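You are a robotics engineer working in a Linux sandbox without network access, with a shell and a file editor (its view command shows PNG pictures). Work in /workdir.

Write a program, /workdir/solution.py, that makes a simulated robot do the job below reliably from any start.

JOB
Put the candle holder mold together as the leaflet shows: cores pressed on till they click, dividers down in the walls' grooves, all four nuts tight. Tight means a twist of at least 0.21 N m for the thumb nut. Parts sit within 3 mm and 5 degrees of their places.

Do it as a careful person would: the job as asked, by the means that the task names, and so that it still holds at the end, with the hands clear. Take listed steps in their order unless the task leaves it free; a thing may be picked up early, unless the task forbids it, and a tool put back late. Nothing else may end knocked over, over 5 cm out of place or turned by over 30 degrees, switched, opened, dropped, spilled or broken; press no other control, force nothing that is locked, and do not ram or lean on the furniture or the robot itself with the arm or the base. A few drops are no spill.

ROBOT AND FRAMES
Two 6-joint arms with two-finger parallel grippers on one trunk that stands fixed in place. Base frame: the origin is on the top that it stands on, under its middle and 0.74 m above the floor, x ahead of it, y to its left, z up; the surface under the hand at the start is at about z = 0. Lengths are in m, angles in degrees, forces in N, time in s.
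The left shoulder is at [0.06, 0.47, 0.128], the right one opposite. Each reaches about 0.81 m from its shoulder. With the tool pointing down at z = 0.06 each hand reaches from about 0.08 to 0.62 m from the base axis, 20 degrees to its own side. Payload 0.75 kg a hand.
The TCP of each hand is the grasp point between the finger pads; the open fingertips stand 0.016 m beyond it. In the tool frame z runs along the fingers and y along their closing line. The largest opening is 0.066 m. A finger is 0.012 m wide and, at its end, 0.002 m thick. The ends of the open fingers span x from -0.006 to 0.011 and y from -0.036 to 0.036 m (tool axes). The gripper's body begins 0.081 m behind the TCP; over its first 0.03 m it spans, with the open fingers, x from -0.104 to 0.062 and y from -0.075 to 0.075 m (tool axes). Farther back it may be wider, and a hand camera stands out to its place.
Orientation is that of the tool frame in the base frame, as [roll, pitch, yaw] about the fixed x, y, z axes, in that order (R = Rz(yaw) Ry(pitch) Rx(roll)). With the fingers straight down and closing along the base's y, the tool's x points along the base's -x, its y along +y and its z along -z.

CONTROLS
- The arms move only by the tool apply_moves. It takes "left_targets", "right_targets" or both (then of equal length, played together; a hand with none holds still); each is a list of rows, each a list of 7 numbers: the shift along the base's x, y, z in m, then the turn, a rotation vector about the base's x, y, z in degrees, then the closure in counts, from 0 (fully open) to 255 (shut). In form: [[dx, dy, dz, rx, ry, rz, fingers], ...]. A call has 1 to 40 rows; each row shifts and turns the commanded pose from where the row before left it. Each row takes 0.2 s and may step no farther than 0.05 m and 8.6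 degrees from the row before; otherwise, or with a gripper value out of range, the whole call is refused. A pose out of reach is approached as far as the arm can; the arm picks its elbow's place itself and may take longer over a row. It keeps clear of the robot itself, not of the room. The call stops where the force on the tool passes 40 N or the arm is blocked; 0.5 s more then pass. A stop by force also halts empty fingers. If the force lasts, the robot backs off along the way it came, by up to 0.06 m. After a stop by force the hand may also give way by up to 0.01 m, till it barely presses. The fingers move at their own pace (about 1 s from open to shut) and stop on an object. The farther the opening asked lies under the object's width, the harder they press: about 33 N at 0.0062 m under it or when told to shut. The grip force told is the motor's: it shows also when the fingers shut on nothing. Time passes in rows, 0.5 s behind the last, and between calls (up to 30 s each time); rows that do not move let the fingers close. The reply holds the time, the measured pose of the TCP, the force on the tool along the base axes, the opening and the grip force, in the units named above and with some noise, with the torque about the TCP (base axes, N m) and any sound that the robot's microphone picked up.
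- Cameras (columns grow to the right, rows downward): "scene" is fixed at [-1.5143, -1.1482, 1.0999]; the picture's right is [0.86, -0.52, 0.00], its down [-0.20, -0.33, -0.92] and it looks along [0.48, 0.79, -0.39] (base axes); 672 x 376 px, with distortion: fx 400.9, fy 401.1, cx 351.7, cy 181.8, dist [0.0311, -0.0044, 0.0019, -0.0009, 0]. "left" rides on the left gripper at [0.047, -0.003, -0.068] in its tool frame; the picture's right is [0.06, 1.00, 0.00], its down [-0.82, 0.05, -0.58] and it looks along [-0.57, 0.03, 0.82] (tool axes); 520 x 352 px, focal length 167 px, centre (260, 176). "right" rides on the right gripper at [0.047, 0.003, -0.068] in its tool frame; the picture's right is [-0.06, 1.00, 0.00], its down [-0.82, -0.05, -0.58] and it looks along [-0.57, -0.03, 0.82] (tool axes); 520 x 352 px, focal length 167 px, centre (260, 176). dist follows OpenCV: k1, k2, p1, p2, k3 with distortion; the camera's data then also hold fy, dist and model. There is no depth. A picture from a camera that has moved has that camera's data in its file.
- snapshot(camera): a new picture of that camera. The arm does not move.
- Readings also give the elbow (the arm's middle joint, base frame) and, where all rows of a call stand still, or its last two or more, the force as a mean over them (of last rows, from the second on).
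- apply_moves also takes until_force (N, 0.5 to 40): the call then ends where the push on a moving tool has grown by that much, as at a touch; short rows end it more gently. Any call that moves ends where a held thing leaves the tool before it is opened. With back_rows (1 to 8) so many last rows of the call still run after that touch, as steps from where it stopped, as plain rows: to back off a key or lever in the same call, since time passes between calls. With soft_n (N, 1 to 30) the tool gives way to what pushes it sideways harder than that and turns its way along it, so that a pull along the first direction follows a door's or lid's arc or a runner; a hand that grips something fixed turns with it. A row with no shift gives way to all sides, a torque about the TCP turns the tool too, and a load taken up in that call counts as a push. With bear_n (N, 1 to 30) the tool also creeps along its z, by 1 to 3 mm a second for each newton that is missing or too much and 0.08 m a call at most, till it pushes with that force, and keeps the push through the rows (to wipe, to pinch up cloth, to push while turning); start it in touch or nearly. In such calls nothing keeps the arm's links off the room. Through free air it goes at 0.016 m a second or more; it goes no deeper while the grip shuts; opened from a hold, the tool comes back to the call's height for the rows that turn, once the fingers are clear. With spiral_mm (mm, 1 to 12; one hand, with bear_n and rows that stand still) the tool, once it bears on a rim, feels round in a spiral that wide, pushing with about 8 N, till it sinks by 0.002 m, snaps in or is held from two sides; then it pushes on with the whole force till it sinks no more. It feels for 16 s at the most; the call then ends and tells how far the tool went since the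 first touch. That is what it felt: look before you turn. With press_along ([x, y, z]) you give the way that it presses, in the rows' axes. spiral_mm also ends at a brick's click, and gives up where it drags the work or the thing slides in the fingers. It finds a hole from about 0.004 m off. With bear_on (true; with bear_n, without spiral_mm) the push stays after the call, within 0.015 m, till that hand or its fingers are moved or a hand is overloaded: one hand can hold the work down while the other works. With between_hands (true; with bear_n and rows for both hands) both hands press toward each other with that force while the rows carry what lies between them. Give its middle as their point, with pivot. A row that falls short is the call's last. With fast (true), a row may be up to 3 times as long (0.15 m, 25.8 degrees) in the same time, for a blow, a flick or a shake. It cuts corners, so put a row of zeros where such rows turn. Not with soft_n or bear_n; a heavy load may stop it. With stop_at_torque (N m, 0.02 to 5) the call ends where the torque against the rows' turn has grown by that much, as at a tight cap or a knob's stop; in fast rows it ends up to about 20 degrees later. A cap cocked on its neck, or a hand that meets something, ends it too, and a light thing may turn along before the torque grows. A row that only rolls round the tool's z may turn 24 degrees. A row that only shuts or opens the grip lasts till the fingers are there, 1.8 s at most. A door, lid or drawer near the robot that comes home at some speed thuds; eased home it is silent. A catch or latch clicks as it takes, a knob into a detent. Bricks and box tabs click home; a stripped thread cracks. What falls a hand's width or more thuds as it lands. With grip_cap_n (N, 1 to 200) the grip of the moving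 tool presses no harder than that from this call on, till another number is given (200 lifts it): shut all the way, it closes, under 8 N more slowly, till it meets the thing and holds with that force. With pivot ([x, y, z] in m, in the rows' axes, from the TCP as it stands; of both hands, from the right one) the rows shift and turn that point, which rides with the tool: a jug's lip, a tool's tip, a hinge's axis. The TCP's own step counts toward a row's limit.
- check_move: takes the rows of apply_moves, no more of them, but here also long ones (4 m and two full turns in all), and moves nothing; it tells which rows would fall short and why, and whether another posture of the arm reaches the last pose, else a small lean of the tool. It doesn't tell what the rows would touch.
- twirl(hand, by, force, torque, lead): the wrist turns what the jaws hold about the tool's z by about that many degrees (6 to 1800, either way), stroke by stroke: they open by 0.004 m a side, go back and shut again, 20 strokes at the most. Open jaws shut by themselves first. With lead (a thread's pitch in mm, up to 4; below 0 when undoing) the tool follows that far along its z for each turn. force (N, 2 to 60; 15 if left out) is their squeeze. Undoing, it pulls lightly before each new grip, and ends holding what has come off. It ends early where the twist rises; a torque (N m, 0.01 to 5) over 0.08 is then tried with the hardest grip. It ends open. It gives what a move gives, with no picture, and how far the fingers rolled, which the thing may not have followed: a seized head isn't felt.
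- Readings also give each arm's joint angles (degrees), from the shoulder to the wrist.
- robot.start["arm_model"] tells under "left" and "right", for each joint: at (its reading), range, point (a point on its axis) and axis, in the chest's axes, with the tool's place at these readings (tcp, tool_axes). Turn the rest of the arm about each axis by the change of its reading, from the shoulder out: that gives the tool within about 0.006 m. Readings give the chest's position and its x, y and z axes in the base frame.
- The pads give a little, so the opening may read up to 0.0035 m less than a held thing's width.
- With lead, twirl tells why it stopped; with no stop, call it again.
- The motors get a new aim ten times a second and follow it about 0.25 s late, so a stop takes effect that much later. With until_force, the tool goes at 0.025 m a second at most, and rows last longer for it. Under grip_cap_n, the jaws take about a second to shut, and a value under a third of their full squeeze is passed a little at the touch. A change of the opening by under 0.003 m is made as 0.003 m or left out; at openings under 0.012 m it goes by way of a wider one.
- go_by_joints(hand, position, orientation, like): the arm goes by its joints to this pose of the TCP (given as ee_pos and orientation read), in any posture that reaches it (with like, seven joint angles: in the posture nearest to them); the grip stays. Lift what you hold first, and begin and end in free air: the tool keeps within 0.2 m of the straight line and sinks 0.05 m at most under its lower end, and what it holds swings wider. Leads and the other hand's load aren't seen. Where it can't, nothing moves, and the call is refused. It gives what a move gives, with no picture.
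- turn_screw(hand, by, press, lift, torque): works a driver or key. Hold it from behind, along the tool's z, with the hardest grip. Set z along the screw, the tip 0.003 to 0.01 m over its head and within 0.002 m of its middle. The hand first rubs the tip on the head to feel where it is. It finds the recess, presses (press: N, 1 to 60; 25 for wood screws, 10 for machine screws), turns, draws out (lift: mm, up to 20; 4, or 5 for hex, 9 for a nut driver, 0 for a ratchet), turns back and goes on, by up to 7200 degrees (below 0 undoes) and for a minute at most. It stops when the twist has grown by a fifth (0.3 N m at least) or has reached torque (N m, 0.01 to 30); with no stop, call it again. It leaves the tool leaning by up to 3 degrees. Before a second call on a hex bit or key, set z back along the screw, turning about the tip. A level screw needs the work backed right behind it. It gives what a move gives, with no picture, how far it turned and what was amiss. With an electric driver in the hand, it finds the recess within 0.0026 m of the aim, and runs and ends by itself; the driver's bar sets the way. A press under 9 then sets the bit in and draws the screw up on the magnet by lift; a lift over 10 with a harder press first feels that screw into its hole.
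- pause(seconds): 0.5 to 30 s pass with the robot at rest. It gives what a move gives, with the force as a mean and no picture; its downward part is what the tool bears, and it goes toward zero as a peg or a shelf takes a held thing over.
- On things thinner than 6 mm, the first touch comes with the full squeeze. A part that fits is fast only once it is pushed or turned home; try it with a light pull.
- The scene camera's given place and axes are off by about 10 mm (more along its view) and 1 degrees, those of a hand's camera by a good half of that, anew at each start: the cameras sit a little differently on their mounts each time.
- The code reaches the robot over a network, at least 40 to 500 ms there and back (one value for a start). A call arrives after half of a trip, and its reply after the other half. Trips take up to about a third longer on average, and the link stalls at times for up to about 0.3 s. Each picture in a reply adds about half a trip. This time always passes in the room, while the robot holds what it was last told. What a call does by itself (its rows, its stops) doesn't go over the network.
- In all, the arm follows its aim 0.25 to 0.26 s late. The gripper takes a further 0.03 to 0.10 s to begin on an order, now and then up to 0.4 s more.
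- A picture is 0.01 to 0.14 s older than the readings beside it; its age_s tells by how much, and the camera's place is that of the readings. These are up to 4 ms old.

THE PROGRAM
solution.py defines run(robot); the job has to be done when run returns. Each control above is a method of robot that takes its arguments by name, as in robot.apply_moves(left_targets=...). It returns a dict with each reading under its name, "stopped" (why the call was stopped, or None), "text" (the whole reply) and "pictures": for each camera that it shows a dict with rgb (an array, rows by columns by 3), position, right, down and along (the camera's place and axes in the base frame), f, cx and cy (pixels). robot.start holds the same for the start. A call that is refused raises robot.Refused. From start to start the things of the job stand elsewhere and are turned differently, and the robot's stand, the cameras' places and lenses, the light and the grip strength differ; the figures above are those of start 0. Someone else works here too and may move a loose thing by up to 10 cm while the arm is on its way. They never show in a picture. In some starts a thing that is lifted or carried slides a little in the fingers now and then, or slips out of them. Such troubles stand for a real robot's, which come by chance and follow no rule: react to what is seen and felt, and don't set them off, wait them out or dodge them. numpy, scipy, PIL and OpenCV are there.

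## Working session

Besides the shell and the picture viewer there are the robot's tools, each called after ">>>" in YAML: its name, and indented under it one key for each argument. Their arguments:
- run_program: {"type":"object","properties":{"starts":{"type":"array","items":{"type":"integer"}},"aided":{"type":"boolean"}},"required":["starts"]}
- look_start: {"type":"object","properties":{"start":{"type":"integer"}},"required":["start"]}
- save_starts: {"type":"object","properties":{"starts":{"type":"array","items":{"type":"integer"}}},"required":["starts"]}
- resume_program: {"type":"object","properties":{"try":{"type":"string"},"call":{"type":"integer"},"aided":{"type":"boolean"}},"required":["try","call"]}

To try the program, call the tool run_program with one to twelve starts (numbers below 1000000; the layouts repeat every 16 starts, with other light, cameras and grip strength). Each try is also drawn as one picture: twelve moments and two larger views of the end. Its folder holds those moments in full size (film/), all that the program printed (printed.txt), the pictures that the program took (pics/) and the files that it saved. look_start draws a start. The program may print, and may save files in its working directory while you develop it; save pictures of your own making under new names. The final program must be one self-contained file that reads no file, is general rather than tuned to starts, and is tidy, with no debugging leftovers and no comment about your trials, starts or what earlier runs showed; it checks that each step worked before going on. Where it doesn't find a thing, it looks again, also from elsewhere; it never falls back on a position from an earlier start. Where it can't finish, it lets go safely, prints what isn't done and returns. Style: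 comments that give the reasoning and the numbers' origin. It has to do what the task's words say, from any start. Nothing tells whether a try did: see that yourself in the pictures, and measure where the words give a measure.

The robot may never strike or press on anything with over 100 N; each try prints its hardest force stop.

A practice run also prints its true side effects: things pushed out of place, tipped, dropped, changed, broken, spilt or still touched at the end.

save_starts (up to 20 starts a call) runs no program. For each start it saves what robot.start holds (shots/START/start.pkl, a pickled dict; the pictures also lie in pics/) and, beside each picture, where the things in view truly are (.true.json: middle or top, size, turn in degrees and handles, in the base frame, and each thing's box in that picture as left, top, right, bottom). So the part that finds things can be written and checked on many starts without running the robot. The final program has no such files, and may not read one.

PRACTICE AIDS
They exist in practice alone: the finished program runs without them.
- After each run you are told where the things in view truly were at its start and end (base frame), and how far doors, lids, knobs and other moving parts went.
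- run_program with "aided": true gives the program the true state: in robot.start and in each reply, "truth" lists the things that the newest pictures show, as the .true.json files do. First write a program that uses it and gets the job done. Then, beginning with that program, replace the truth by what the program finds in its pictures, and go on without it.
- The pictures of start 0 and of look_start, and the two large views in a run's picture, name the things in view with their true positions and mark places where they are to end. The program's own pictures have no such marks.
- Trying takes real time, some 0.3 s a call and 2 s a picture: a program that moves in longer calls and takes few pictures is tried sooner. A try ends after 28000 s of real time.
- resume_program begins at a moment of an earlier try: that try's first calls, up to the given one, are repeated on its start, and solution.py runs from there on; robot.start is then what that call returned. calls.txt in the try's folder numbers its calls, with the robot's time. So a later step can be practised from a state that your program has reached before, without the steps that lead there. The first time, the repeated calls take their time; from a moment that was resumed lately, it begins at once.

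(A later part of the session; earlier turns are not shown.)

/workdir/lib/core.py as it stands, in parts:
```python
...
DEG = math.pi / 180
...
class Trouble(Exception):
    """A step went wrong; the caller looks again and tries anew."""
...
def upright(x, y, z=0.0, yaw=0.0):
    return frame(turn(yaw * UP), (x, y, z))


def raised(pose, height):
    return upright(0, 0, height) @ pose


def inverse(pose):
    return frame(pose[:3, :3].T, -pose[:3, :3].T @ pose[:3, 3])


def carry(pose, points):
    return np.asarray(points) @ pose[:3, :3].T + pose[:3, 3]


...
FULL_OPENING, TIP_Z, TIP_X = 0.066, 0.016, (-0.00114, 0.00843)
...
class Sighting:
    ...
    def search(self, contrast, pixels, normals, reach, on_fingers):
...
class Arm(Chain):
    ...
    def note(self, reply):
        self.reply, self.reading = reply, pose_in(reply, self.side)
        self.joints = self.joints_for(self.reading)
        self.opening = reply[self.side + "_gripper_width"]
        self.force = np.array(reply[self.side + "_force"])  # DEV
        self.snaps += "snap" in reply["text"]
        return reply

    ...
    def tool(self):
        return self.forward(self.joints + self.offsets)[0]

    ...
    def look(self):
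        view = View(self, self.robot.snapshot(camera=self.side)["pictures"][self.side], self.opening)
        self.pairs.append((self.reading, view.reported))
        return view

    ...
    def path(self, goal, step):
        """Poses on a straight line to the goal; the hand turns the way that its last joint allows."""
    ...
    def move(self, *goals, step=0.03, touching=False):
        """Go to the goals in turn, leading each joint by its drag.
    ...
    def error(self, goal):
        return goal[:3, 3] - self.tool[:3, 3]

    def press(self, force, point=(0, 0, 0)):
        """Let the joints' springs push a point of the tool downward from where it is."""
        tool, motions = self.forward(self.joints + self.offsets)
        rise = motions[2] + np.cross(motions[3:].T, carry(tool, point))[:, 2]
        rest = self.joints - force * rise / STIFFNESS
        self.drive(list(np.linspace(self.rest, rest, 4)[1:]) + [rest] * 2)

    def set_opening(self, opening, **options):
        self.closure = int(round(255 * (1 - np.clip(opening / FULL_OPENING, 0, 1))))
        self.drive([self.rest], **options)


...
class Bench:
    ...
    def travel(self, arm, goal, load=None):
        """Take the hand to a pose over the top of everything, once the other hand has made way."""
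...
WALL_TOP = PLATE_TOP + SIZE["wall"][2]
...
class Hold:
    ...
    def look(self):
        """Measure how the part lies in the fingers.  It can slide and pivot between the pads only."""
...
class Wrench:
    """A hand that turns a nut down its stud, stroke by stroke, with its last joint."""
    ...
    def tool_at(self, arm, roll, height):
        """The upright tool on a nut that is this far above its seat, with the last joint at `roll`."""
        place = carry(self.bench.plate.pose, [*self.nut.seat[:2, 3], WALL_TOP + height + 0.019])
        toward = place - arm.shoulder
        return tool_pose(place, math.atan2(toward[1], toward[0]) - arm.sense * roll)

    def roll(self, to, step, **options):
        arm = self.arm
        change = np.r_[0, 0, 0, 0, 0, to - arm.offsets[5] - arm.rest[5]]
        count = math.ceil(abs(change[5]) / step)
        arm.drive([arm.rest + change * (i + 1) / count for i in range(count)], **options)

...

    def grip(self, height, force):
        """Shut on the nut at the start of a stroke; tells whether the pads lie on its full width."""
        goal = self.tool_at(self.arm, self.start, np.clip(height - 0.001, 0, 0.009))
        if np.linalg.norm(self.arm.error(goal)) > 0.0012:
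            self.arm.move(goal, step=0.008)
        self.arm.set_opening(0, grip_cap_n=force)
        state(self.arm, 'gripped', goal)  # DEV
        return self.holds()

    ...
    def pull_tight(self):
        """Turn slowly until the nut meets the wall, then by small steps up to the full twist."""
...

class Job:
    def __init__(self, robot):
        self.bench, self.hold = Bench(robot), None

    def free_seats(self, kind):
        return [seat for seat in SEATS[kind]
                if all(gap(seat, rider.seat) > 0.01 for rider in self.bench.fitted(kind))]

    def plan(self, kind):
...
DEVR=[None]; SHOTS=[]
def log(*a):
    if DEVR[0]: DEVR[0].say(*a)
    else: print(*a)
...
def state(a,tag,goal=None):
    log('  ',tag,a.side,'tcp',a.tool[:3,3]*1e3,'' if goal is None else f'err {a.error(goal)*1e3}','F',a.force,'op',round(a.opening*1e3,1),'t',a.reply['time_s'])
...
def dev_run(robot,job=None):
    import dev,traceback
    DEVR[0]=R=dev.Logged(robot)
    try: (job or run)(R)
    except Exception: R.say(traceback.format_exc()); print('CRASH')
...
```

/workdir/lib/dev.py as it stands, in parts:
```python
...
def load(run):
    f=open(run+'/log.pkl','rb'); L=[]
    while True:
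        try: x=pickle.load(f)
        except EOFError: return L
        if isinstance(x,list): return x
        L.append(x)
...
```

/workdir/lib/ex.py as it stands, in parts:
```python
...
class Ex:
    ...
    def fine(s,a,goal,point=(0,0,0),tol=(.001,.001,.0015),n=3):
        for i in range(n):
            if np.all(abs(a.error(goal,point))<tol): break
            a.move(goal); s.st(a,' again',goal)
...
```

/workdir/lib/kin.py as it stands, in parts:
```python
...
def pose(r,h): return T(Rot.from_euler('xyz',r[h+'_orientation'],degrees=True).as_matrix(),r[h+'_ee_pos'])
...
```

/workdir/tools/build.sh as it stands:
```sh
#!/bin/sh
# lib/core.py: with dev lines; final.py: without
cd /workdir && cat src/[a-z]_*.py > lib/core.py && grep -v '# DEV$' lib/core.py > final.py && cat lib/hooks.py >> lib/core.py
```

```bash
cd /workdir && cat > tools/strokes.py <<'E'
import sys,re,glob
# one line per firm stroke / plate move
for r in sys.argv[1:]:
    print('==',r); last=None; tw=[]; h=None; started=False
    for l in open(r+'/log.txt'):
        n=int(l[1:l.index(']')]) if l.startswith('[') else 0
        if 'wrench' in l: started=True; print('  ',l.strip()[:40])
        if not started: continue
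        m=re.search(r'plate \[([-\d.]+), ([-\d.]+), [\d.]+\] ([-\d.]+)',l)
        if m:
            p=[float(x) for x in m.groups()]
            if last and (abs(p[0]-last[0])+abs(p[1]-last[1])>.0045 or abs(p[2]-last[2])>1.5): print('     MOVED',n,round((p[0]-last[0])*1e3),round((p[1]-last[1])*1e3),p[2]-last[2],'h',h,prev)
            last=p
        m=re.search(r'nut nut \[ *\S+ +\S+ +(\S+?) *\]',l)
        if m: h=m.group(1)
        m=re.search(r'twist (\S+) \[\S+, \S+, (\S+)\] (\S+)',l)
        if m: tw.append(m.groups())
        if 'turned' in l or 'left the tool' in l and 'TROUBLE' in l:
            prev=' '.join(l.split()[1:5])
            if len(tw)>1: print('    ',n,'h',h,' '.join((f'<{a}>' if i==0 or abs(float(a)-float(tw[i-1][0]))>3.5 else '')+str(round(float(b)*100)) for i,(a,b,c) in enumerate(tw)),'op',tw[-1][2],prev[:22])
            elif 'TROUBLE' in l: print('    ',n,'h',h,'LEFT',tw)
            tw=[]
E
python tools/strokes.py runs/017_start{34,37,38,44,33} | cut -c1-230
```

```text
== runs/017_start34
   [323] wrench right -160.0 160.0
     414 h 0.32 <87.4>-9 15 24 16 24 20 27 24 19 22 15 16 19 26 35 <121.7>-13 40 op 0.0271 turned False True True
   [435] wrench right -160.0 160.0
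     520 h 1.52 <94.3>-14 10 21 17 21 23 27 33 32 33 32 30 28 26 35 op 0.0272 turned False True Fals
     540 h 0.61 <-159.6>-25 30 36 36 38 op 0.0278 turned False True True
   [563] wrench left 160.0 -160.0
     650 h 0.69 <-90.3>-13 13 18 23 20 24 32 32 28 34 29 35 36 36 39 op 0.0274 turned False True True
   [672] wrench left 160.0 -160.0
     748 h 1.58 <-91.9>-15 12 18 16 23 26 23 17 33 17 38 op 0.0272 turned False True True
== runs/017_start37
   [300] wrench right -160.0 150.0
     385 h -0.69 <-158.8>-11 17 19 16 22 23 35 33 36 37 op 0.0274 turned False True True
   [405] wrench right -160.0 150.0
     485 h 0.15 <-157.4>-12 13 12 17 21 26 28 29 39 op 0.0272 turned False True True
   [506] wrench left 160.0 -160.0
     587 h 0.48 <-100.2>-12 15 16 18 18 23 27 30 27 29 33 39 op 0.0272 turned False True True
   [620] wrench left 160.0 -160.0
     688 h 1.2 <-112.5>-7 14 19 20 27 31 29 49 op 0.0272 turned False True True
== runs/017_start38
   [288] wrench right -160.0 160.0
     380 h -0.44 <107.4>-12 12 12 16 19 16 20 25 20 26 28 29 29 28 26 <159.0>10 op 0.0257 turned False True Fals
     MOVED 387 -2 -3 -1.0 h -1.08 turned False True False
     425 h -1.29 <-158.7>-27 16 15 15 11 11 8 17 20 25 35 37 op 0.0273 turned False True True
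   [446] wrench right -160.0 160.0
     537 h 0.26 <86.2>-11 13 16 17 22 21 26 23 21 20 22 0 9 11 13 <123.1>-12 17 op 0.0273 turned False True Fals
     580 h 0.23 <-158.6>-22 8 16 24 22 27 30 27 32 33 27 25 21 19 11 <-121.1>-1 op 0.0265 turned False True Fals
     613 h -0.26 <-159.1>-14 7 12 17 22 18 22 24 7 13 2 -6 op 0.0254 turned False True Fals
     654 h -0.02 <-159.0>-25 16 -4 2 7 8 17 20 22 24 24 24 31 25 3 op 0.0273 TROUBLE the right arm
   [680] wrench right -160.0 160.0
     742 h -0.3 <-159.5>-18 23 2 12 6 7 11 16 18 18 19 23 24 17 10 <-122.7>-4 op 0.025 turned False True Fals
     784 h -0.13 <-159.1>-16 20 22 10 4 10 15 18 18 20 22 21 23 18 2 <-115.0>9 op 0.0246 turned False True Fals
     832 h -0.06 <-159.9>-5 30 25 8 16 11 11 16 22 15 13 11 23 6 op 0.0257 turned False True Fals
     863 h -0.28 <-159.2>-11 22 11 15 4 5 18 25 19 26 12 op 0.0257 turned False True Fals
     904 h -0.21 <-159.8>-13 30 25 32 25 19 20 17 18 3 5 17 22 27 27 op 0.0273 TROUBLE the right arm
   [930] wrench right -160.0 160.0
     MOVED 934 -2 3 0.0 h 0.08 TROUBLE the right arm
     968 h 0.08 <-159.3>-9 29 27 30 27 11 17 14 13 24 22 20 21 -1 16 op 0.0261 turned False True Fals
     993 h -0.19 <-159.2>-14 22 36 23 1 15 12 8 op 0.0261 turned False True Fals
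     1033 h -0.33 <-159.1>-11 31 26 24 24 11 14 7 14 10 21 19 18 7 25 op 0.0257 turned False True Fals
     1073 h -0.37 <-159.3>-20 23 24 22 31 26 30 11 19 9 14 24 16 25 21 op 0.0261 turned False True Fals
     1108 h -0.42 <-159.5>-17 22 19 25 27 35 22 19 20 14 17 16 16 op 0.0261 turned False True Fals
     1137 h -0.25 <-159.4>-20 20 18 27 21 22 29 6 11 3 op 0.0265 turned False True Fals
     1178 h -0.17 <-159.2>-24 18 21 20 23 24 26 26 15 10 9 15 9 28 21 op 0.0261 TROUBLE the right arm
== runs/017_start44
   [334] wrench right -150.0 160.0
     450 h -0.94 <-134.7>-10 12 13 15 12 17 19 17 15 19 15 15 10 4 5 <-98.4>-9 27 25 26 32 27 14 16 11 op 0.0271 turned False True Fals
     491 h -1.01 <-148.9>-14 28 26 20 19 14 15 1 6 12 18 26 27 34 35 op 0.0273 TROUBLE the right arm
   [517] wrench right -150.0 160.0
     MOVED 521 -3 5 -2.0 h -0.95 TROUBLE the right arm
     528 h -0.95 <-149.6>-3 37 op 0.0273 turned False True True
   [548] wrench right -150.0 160.0
     630 h -0. <-135.6>-11 12 8 11 15 18 19 17 18 19 op 0.0271 turned False True Fals
     672 h -0.13 <-148.9>-15 17 17 19 22 24 27 25 26 27 26 10 9 13 14 <-114.7>-1 op 0.026 turned False True Fals
     714 h -0.25 <-149.1>-24 -1 9 15 18 26 24 30 30 29 24 26 23 7 15 <-113.6>-9 op 0.0266 turned False True Fals
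     756 h -0.2 <-148.2>-28 14 9 10 9 24 29 26 24 28 33 32 31 28 8 <-108.7>-10 op 0.0264 turned False True Fals
     797 h -0.32 <-148.8>-22 15 15 14 8 8 10 21 28 31 31 35 32 29 27 op 0.0277 TROUBLE the right arm
== runs/017_start33
   [271] wrench right -160.0 160.0
     353 h -0.71 <104.6>-6 15 18 21 21 23 24 28 28 28 23 8 13 op 0.0274 turned False True Fals
     373 h -1.81 <-158.9>-26 23 26 35 39 op 0.0272 turned False True True
   [393] wrench right -160.0 160.0
     466 h 1.41 <92.4>-6 15 20 24 24 31 24 25 25 25 10 op 0.0274 turned False True Fals
     509 h 0.65 <-159.6>-24 21 5 8 10 15 14 19 25 22 21 28 26 27 20 <-121.6>0 op 0.026 turned False True Fals
     550 h 0.36 <-158.9>-19 24 23 23 18 19 10 -4 16 21 27 31 33 33 33 op 0.0276 TROUBLE the right arm
   [576] wrench right -160.0 160.0
     MOVED 580 -1 6 1.0 h 0.39 TROUBLE the right arm
     607 h 0.39 <-159.3>-6 28 29 9 10 14 23 20 19 24 21 12 op 0.0262 turned False True Fals
     646 h 0.55 <-159.7>-13 22 27 23 18 23 20 21 11 -1 10 23 31 30 39 op 0.0274 turned False True True
   [666] wrench left 160.0 -160.0
     750 h 0.33 <-108.5>-16 13 14 11 18 20 16 16 20 25 18 22 18 op 0.027 turned False True Fals
     792 h -0.36 <159.3>-20 15 14 12 13 7 19 26 24 26 30 32 28 27 28 op 0.0276 TROUBLE the left arm
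   [818] wrench left 160.0 -160.0
     MOVED 821 7 -7 -1.0 h -0.75 TROUBLE the left arm
     840 h -0.75 <159.4>-8 27 22 20 17 11 15 19 op 0.027 turned False True Fals
     879 h -1.05 <159.8>-13 30 32 25 25 16 19 15 9 11 8 17 27 31 38 op 0.0274 turned False True True
   [901] wrench left 160.0 -160.0
     MOVED 937 134 45 54.0 h 5.33 turned True False False
```

```bash
cd /workdir && cat > tmp/q.py <<'E'
import sys; sys.path.insert(0,'lib')
import dev,numpy as np
for run,a,b in (('017_start33',923,937),('017_start36',720,728),('017_start39',836,843)):
    L=dev.load('runs/'+run); print(run)
    for i in range(a,b+1):
        n,k,r=L[i]
        if n!='apply_moves': continue
        side='left' if 'left_targets' in k else 'right'
        rows=np.array(k[side+'_targets']); print(i,side[0],len(rows),(rows[:,:3].sum(0)*1e3).round(1),rows[:,3:6].sum(0).round(0),rows[-1,6],'t',r['time_s'],(np.array(r[side+'_ee_pos'])*1e3),r[side+'_joint angles'],r[side+'_force'],r[side+'_gripper_width'],[l for l in r['text'].split('\n') if 'allow' in l][-1][-16:])
E
python tmp/q.py
```

```text
017_start33
923 l 1 [0. 0. 0.] [0. 0. 0.] 255.0 t 1721.2 [326.8  47.7  78.2] [58.5, 30.3, 0.0, 75.0, -1.9, 72.6, 158.4] [-1.2, 0.8, -0.9] 0.0283 : [330.0, -10.0]
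924 l 5 [-1.3  2.4 -7.7] [1. 1. 0.] 255.0 t 1722.8 [326.8  47.7  78.1] [58.5, 30.3, 0.0, 75.0, -1.9, 72.6, 158.4] [-1.5, 0.4, 5.1] 0.0283 : [330.0, -10.0]
925 l 22 [0. 0. 0.] [  18.   -9. -319.] 255.0 t 1727.8 [326.3  47.6  76.7] [58.4, 30.2, 0.0, 75.5, -1.6, 72.0, -161.1] [-1.2, 1.6, 2.1] 0.0283 : [10.0, -330.0]
926 l 5 [ 0.5 -1.8  5.1] [-1. -0.  1.] 255.0 t 1729.4 [326.4  47.6  76.7] [58.3, 30.3, 0.0, 75.3, -1.5, 72.2, -161.6] [-1.1, 2.1, -0.1] 0.0283 : [10.0, -330.0]
927 l 1 [0. 0. 0.] [0. 0. 0.] 77.0 t 1730.4 [327.   46.5  76.8] [58.3, 30.3, 0.0, 75.3, -1.5, 71.9, -161.5] [0.8, -1.2, 0.4] 0.0464 : [10.0, -330.0]
928 l 15 [0. 0. 0.] [-19.  15. 318.] 77.0 t 1734.1 [325.9  49.   73.8] [58.3, 30.3, 0.0, 75.9, -1.6, 71.8, 157.3] [-0.4, 1.6, -0.5] 0.0464 : [330.0, -10.0]
930 l 4 [ 1.  -0.8  1.6] [ 0. -0. -0.] 77.0 t 1735.8 [330.4  45.5  80.5] [58.3, 30.3, 0.0, 74.6, -2.2, 72.1, 158.2] [1.4, -0.9, 0.3] 0.0464 : [330.0, -10.0]
931 l 1 [0. 0. 0.] [0. 0. 0.] 255.0 t 1737.8 [327.1  44.3  80.2] [58.6, 30.3, 0.0, 74.6, -1.9, 72.2, 158.3] [0.2, -1.2, 3.2] 0.0276 : [330.0, -10.0]
932 l 5 [-2.6  0.6 -6.4] [1. 1. 0.] 255.0 t 1739.5 [327.1  44.3  80.1] [58.6, 30.3, 0.0, 74.7, -1.9, 72.2, 158.3] [1.6, -1.5, 7.4] 0.0276 : [330.0, -10.0]
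933 l 22 [ 0.  0. -0.] [  20.  -13. -319.] 255.0 t 1746.5 [328.1  46.1  76.5] [58.2, 30.3, 0.0, 75.4, -1.3, 71.5, -161.2] [1.4, -1.4, -0.4] 0.0276 : [10.0, -330.0]
934 l 5 [2.1 0.  3. ] [-1.  0.  1.] 255.0 t 1748.1 [328.3  46.3  76.5] [58.0, 30.3, 0.0, 75.4, -0.8, 71.5, -161.6] [1.1, -1.2, 1.4] 0.0276 : [10.0, -330.0]
935 l 1 [0. 0. 0.] [0. 0. 0.] 77.0 t 1749.3 [327.8  45.2  76.4] [57.9, 30.3, 0.0, 75.4, -0.5, 71.2, -161.6] [1.6, -1.8, 0.4] 0.0456 : [10.0, -330.0]
936 l 15 [ 0. -0. -0.] [-19.  19. 318.] 77.0 t 1752.9 [317.3  45.8  70.7] [59.2, 30.4, 0.0, 76.4, -1.0, 71.6, 156.6] [-2.2, -1.4, -4.6] 0.0456 : [330.0, -10.0]
017_start36
720 l 1 [0. 0. 0.] [0. 0. 0.] 255.0 t 1237.0 [338.7   4.2  75.7] [58.5, 43.0, 0.0, 53.1, 1.7, 85.0, 154.8] [1.0, -1.3, 2.1] 0.0281 : [330.0, -20.0]
721 l 5 [-0.8  0.6 -6.3] [ 1.  0. -0.] 255.0 t 1238.6 [338.7   4.2  75.7] [58.5, 43.0, 0.0, 53.1, 1.7, 84.9, 154.8] [0.2, -0.5, 4.5] 0.0281 : [330.0, -20.0]
722 l 40 [ 0. -0.  0.] [  -3.   -4. -159.] 255.0 t 1248.3 [338.3   5.1  74.8] [58.6, 42.5, 0.0, 54.0, 1.3, 84.3, -3.2] [-2.4, 3.2, -0.1] 0.0281  [170.0, -180.0]
723 l 38 [0. 0. 0.] [  -3.   -4. -151.] 255.0 t 1256.5 [339.3   4.5  74.5] [58.4, 42.9, 0.0, 53.4, 1.6, 84.6, -154.7] [-1.9, 2.3, 0.3] 0.0281 : [20.0, -330.0]
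725 l 5 [ 1.1 -0.5  2.6] [-1. -0.  1.] 255.0 t 1259.2 [339.3   4.4  74.5] [58.4, 43.0, 0.0, 53.3, 1.7, 84.7, -154.8] [-2.7, 3.5, 0.1] 0.0281 : [20.0, -330.0]
726 l 1 [0. 0. 0.] [0. 0. 0.] 77.0 t 1260.2 [340.2   2.1  74.2] [58.4, 43.0, 0.0, 53.3, 1.8, 84.0, -154.8] [0.4, -1.5, 0.6] 0.0459 : [20.0, -330.0]
727 l 15 [0. 0. 0.] [  4.  10. 309.] 77.0 t 1263.8 [314.4 -10.7  79.8] [61.1, 42.6, 0.0, 52.9, 2.9, 85.0, 154.2] [-7.1, 0.1, 0.8] 0.0446 : [330.0, -20.0]
017_start39
836 l 4 [ 0.9 -0.1  1.9] [ 0. -1. -0.] 77.0 t 1683.5 [422.1  77.   83.1] [46.9, 39.1, 0.0, 58.8, 1.2, 81.6, 162.7] [-2.0, 2.5, -0.1] 0.0462 : [330.0, -10.0]
837 l 1 [0. 0. 0.] [0. 0. 0.] 255.0 t 1685.8 [421.2  75.1  82.5] [47.1, 39.1, 0.0, 58.8, 1.2, 81.4, 162.7] [-1.0, 0.4, -0.1] 0.028 : [330.0, -10.0]
838 l 5 [-1.5  0.9 -8. ] [1. 1. 0.] 255.0 t 1687.4 [421.2  75.   82.4] [47.1, 39.1, 0.0, 58.9, 1.2, 81.3, 162.5] [0.8, -0.7, 3.7] 0.028 : [330.0, -10.0]
839 l 22 [0. 0. 0.] [   2.  -12. -320.] 255.0 t 1692.9 [421.6  76.1  79.4] [46.9, 39.0, 0.0, 59.6, 1.6, 80.5, -157.0] [-1.2, 0.1, 0.0] 0.0275 : [10.0, -330.0]
840 l 5 [ 1.7 -0.4  4.4] [-1. -0.  1.] 255.0 t 1694.6 [421.6  76.1  79.4] [46.8, 39.1, 0.0, 59.5, 1.7, 80.6, -157.4] [1.3, -0.8, 1.9] 0.0275 : [10.0, -330.0]
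841 l 1 [0. 0. 0.] [0. 0. 0.] 77.0 t 1695.9 [421.5  76.2  75.3] [46.8, 39.0, 0.0, 60.3, 1.7, 79.7, -157.3] [1.8, -0.8, -1.5] 0.0455 : [10.0, -330.0]
842 l 15 [ 0. -0. -0.] [ -5.  18. 319.] 77.0 t 1699.6 [421.3  78.2  78.8] [46.7, 38.6, 0.0, 60.4, 1.7, 80.2, 161.8] [-0.8, 2.4, -0.1] 0.0455 : [330.0, -10.0]
```

```bash
cd /workdir && cat > tmp/q.py <<'E'
import sys; sys.path.insert(0,'lib')
import dev,numpy as np
for run in ('017_start38','017_start44','017_start33'):
    L=dev.load('runs/'+run); print(run); out=[]; peak=0; last=None; side='right'; shown=0
    for i,(n,k,r) in enumerate(L):
        if n=='pause': peak=max(peak,r[side+'_ft_torque'][2])
        if n=='apply_moves': side='left' if 'left_targets' in k else 'right'; pos=np.array(r[side+'_ee_pos'])
        if n=='snapshot' and i>250 and 'truth' in r:
            T=[t for t in r['truth'] if t['name']=='thumb nut' and t['centre'][2]>.05]; P=[t for t in r['truth'] if 'plate' in t['name']]
            if T and P and peak:
                t=min(T,key=lambda t:np.linalg.norm(t['centre'][:2]-pos[:2])); out.append(f"{i}:{(t['yaw']-P[0]['yaw'])%360:.0f}@{peak}")
                peak=0
    print(' '.join(out))
    for i,(n,k,r) in enumerate(L):
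        if r.get('stopped') and shown<3 and 'left the' in r['stopped']:
            shown+=1; side='left' if 'left_targets' in k else 'right'; z0=r[side+'_ee_pos'][2]; cum=0; s=''
            for n2,k2,r2 in L[i+1:i+9]:
                if side+'_targets' in k2: cum+=np.array(k2[side+'_targets'])[:,2].sum(); s+=f" {(r2[side+'_ee_pos'][2]-z0-cum)*1e3:.1f}"
            print('  after stop',i,s)
E
python tmp/q.py; python - <<'E'
import sys; sys.path.insert(0,'/workdir/lib')
import dev
L=dev.load('/workdir/runs/017_start38'); 
print([t for t in L[0][2]['truth'] if 'nut' in t['name']][0])
for n,k,r in L:
    if n=='pause': print(r['text'][:420]); break
E
```

```text
017_start38
334:147@0.07 344:188@0.08 387:272@0.29 432:271@0.37 498:20@0.09 544:122@0.26 586:118@0.33 619:117@0.24 659:271@0.31 748:116@0.24 790:113@0.23 838:113@0.3 869:112@0.26 909:271@0.32 974:110@0.3 999:109@0.36 1039:109@0.31 1079:108@0.31 1114:108@0.35 1143:108@0.29 1183:272@0.28
  after stop 654  0.2 7.6
  after stop 904  -0.1 6.6
  after stop 1178  -0.1 5.9
017_start44
378:78@0.06 388:129@0.02 398:181@0.05 456:150@0.32 496:147@0.35 534:146@0.37 607:36@0.06 636:11@0.19 678:3@0.27 720:3@0.3 762:0@0.33 802:147@0.35
  after stop 248  0.2 1.9
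  after stop 491  0.0 4.4
  after stop 797  -0.1 5.6
017_start33
314:191@0.03 323:233@0.03 360:315@0.28 379:313@0.39 473:82@0.31 515:81@0.28 555:78@0.33 613:77@0.29 652:314@0.39 720:92@0.04 757:182@0.25 797:177@0.32 846:175@0.27 886:76@0.38
  after stop 550  0.2 4.0
  after stop 792  0.1 6.9 5.9 3.4 -0.2 -2.0
{'name': 'thumb nut', 'centre': [0.093, -0.186, 0.007], 'size': [0.029, 0.029, 0.014], 'yaw': -155.0, 'tilt': 0, 'foot_top_z': [0.0, 0.014]}
time_s: 642.4
left_ee_pos: [0.2405, 0.4159, 0.2402]
left_orientation: [-178.0, 0.0, -177.4]
left_force: [0.4, -0.1, 0.9]
left_mean force: [0.23, -0.1, 0.04]
left_ft_torque: [0.02, -0.04, -0.02]
left_gripper_width: 0.016
left_grasp_force: 0.0
left_joint angles: [14.7, -32.7, 0.0, 117.6, 1.9, 94.6, 17.4]
left_elbow: [-0.048, 0.4981, 0.4131]
right_ee_pos: [0.2931, -0.1124, 0.0749]
right_orientation: [179.3, 1.7, 79.9]
r
```

```bash
cd /workdir
python - <<'E'
import sys; sys.path.insert(0,'lib')
import dev,glob
for r in sorted(glob.glob('runs/017_*')):
    L=dev.load(r); print(r[-2:],[max(x[2].get(s+'_grasp_force',0) for x in L) for s in('left','right')],end='; ')
E
python - <<'E'
p='src/h_job.py'; s=open(p).read()
def sub(a,b,new):
    global s
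    i=s.index(a); j=s.index(b,i); s=s[:i]+new+s[j:]
s=s.replace("WALL_TOP + height + 0.019])","WALL_TOP + height + TIP_Z + 0.005])")
sub('    def grip(self, height, force):','class Job','''    def grip(self, height, force, shift=0.0):
        """Come down on the nut and shut; tells whether the pads lie on its full width."""
        arm = self.arm
        goal = self.tool_at(arm, self.start, np.clip(height - 0.0015, 0, 0.008)) @ upright(-shift, 0)
        for attempt in range(3):
            if attempt:
                arm.move(raised(goal, 0.01), step=0.008)
            arm.move(goal, step=0.004)
            if np.linalg.norm(arm.error(goal)) < 0.002:
                break
        arm.set_opening(0, grip_cap_n=force)
        state(arm, f'gripped {attempt}', goal)  # DEV
        return self.holds()

    def holds(self):
        """Whether the nut is between the pads, and the fingertips pass over the wall."""
        tip = carry(inverse(self.bench.plate.pose) @ self.arm.tool, [0, 0, TIP_Z])
        return abs(self.arm.opening - 0.028) < 0.0015 and tip[2] > WALL_TOP + 0.0015

    def rise(self):
        """Let go, and swing back for the next stroke well above the wall."""
        arm = self.arm
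        arm.set_opening(self.opening)
        arm.move(upright(0, 0, self.tool_at(arm, 0, 0.019)[2, 3] - arm.tool[2, 3]) @ arm.tool, step=0.008)
        self.roll(self.start, 22 * DEG)

    def run_down(self):
        """Quick strokes with a light grip, which slips before it could harm the thread."""
        arm, lowest, idle = self.arm, math.inf, 0
        while idle < 6:
            height = self.look(0.003)
            lowest, idle = (height, 0) if height < lowest - 0.0005 else (lowest, idle + 1)
            met = False
            if self.grip(height, 10):
                arm.press(4 if height > 0.006 else 1)   # the thread catches under a light push
                self.roll(self.end, (15 if height > 0.002 else 8) * DEG, stop_at_torque=0.1)
                met = arm.reply["stopped"]
            state(arm, f'turned False {bool(met)} False {arm.reply[arm.side + "_ft_torque"]} {arm.joints[5] / DEG:.0f}')  # DEV
            self.rise()
            if met and self.look(0.003) < 0.0015:
                return
        if lowest > 0.0015:
            raise Trouble("the nut does not run down its thread")

    def tighten(self):
        bench, arm = self.bench, self.arm
        bench.travel(arm, self.tool_at(arm, self.start, 0.025))
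        arm.set_opening(self.opening)
        self.run_down()
        self.pull_tight()
        self.nut.tight = True


''')
open(p,'w').write(s)
E
sh tools/build.sh
cat > solution.py <<'E'
import sys; sys.path.insert(0,'/workdir/lib')
import core
from core import *
COUNTER=[0]
def angle(w):
    R=core.DEVR[0]; w.look(0.003); T=[t for t in R.truth if t['name']=='thumb nut']; P=[t for t in R.truth if 'plate' in t['name']][0]
    t=min(T,key=lambda t:np.linalg.norm(t['centre']-w.nut.pose[:3,3])); return (t['yaw']-P['yaw'])%360
def stroke(w,dx,v,total=42,calls=3,T=None):
    a=w.arm; out=[]
    try:
        if w.grip(0,200,dx*1e-3):
            out.append(f"g{a.reply[a.side+'_ft_torque'][2]:.2f}")
            for i in range(calls):
                w.roll(a.rest[5]+a.offsets[5]+a.sense*total/calls*DEG,v*DEG,**({'stop_at_torque':T} if T else {}))
                out.append(f"{a.reply[a.side+'_ft_torque'][2]:.2f}/{a.opening*1e3:.1f}"+(f" STOP@{abs(a.joints[5]+a.offsets[5]-w.start)/DEG:.0f}" if a.reply['stopped'] else ''))
    except Trouble as e: out.append('LEFT')
    w.rise(); log('EXP',dx,v,T,angle(w),' '.join(out))
def pull(w):
    k=COUNTER[0]; COUNTER[0]+=1; a=w.arm
    log('EXP nut',k,a.side,angle(w))
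    if k==0:
        for dx,v in ((0,1),(0,1),(0,5),(0,5),(3,1),(3,1),(3,5),(3,5),(3,14)): stroke(w,dx,v)
    elif k==1:
        for T in (.12,.16,.2,.24,.28,.32,.36,.4): stroke(w,3,2,50,1,T)
        stroke(w,3,5); stroke(w,0,5)
    elif k==2:
        for dx,v in ((3,5),(3,5),(3,5),(5,5),(5,5),(1.5,5),(0,5)): stroke(w,dx,v)
    else:
        for T in (.2,.25,.3,.4):
            w.grip(0,10,.002)
            try: a.note(a.robot.twirl(hand=a.side,by=60,force=15,torque=T,lead=1.25)); log('EXP twirl',T,a.reply['text'].split('\n')[-2:],a.tool[2,3])
            except Exception as e: log('EXP',e)
            a.rest=a.joints; w.rise(); log('EXP angle',angle(w))
        stroke(w,3,5); stroke(w,3,5)
Wrench.pull_tight=pull
Job.to_do=lambda s:[k for k in ('wall','nut') if s.free_seats(k)]
def run(robot): core.dev_run(robot)
E
```

```text
32 [29.9, 29.8]; 33 [25.7, 25.9]; 34 [33.8, 33.8]; 35 [34.1, 34.1]; 36 [25.7, 25.9]; 37 [33.5, 33.8]; 38 [26.7, 26.8]; 39 [33.9, 34.0]; 41 [33.8, 33.6]; 42 [27.5, 27.6]; 43 [31.9, 32.0]; 44 [27.7, 27.9]; 
```

```bash
cd /workdir && ls && cat solution.py && wc -l src/*.py lib/*.py && cat tools/build.sh
```

```text
final.py
lib
pics
runs
shots
solution.py
src
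start0
tmp
tools
import sys; sys.path.insert(0,'/workdir/lib')
import core
from core import *
COUNTER=[0]
def angle(w):
    R=core.DEVR[0]; w.look(0.003); T=[t for t in R.truth if t['name']=='thumb nut']; P=[t for t in R.truth if 'plate' in t['name']][0]
    t=min(T,key=lambda t:np.linalg.norm(t['centre']-w.nut.pose[:3,3])); return (t['yaw']-P['yaw'])%360
def stroke(w,dx,v,total=42,calls=3,T=None):
    a=w.arm; out=[]
    try:
        if w.grip(0,200,dx*1e-3):
            out.append(f"g{a.reply[a.side+'_ft_torque'][2]:.2f}")
            for i in range(calls):
                w.roll(a.rest[5]+a.offsets[5]+a.sense*total/calls*DEG,v*DEG,**({'stop_at_torque':T} if T else {}))
                out.append(f"{a.reply[a.side+'_ft_torque'][2]:.2f}/{a.opening*1e3:.1f}"+(f" STOP@{abs(a.joints[5]+a.offsets[5]-w.start)/DEG:.0f}" if a.reply['stopped'] else ''))
    except Trouble as e: out.append('LEFT')
    w.rise(); log('EXP',dx,v,T,angle(w),' '.join(out))
def pull(w):
    k=COUNTER[0]; COUNTER[0]+=1; a=w.arm
    log('EXP nut',k,a.side,angle(w))
    if k==0:
        for dx,v in ((0,1),(0,1),(0,5),(0,5),(3,1),(3,1),(3,5),(3,5),(3,14)): stroke(w,dx,v)
    elif k==1:
        for T in (.12,.16,.2,.24,.28,.32,.36,.4): stroke(w,3,2,50,1,T)
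        stroke(w,3,5); stroke(w,0,5)
    elif k==2:
        for dx,v in ((3,5),(3,5),(3,5),(5,5),(5,5),(1.5,5),(0,5)): stroke(w,dx,v)
    else:
        for T in (.2,.25,.3,.4):
            w.grip(0,10,.002)
            try: a.note(a.robot.twirl(hand=a.side,by=60,force=15,torque=T,lead=1.25)); log('EXP twirl',T,a.reply['text'].split('\n')[-2:],a.tool[2,3])
            except Exception as e: log('EXP',e)
            a.rest=a.joints; w.rise(); log('EXP angle',angle(w))
        stroke(w,3,5); stroke(w,3,5)
Wrench.pull_tight=pull
Job.to_do=lambda s:[k for k in ('wall','nut') if s.free_seats(k)]
def run(robot): core.dev_run(robot)
   140 src/a_geometry.py
   184 src/b_parts.py
   321 src/c_vision.py
   161 src/d_arm.py
    97 src/e_survey.py
   141 src/f_plan.py
   119 src/g_bench.py
   399 src/h_job.py
   143 lib/ba0.py
  1600 lib/core.py
    64 lib/dev.py
    59 lib/ex.py
    38 lib/hooks.py
    49 lib/kin.py
  3515 total
#!/bin/sh
# lib/core.py: with dev lines; final.py: without
cd /workdir && cat src/[a-z]_*.py > lib/core.py && grep -v '# DEV$' lib/core.py > final.py && cat lib/hooks.py >> lib/core.py
```

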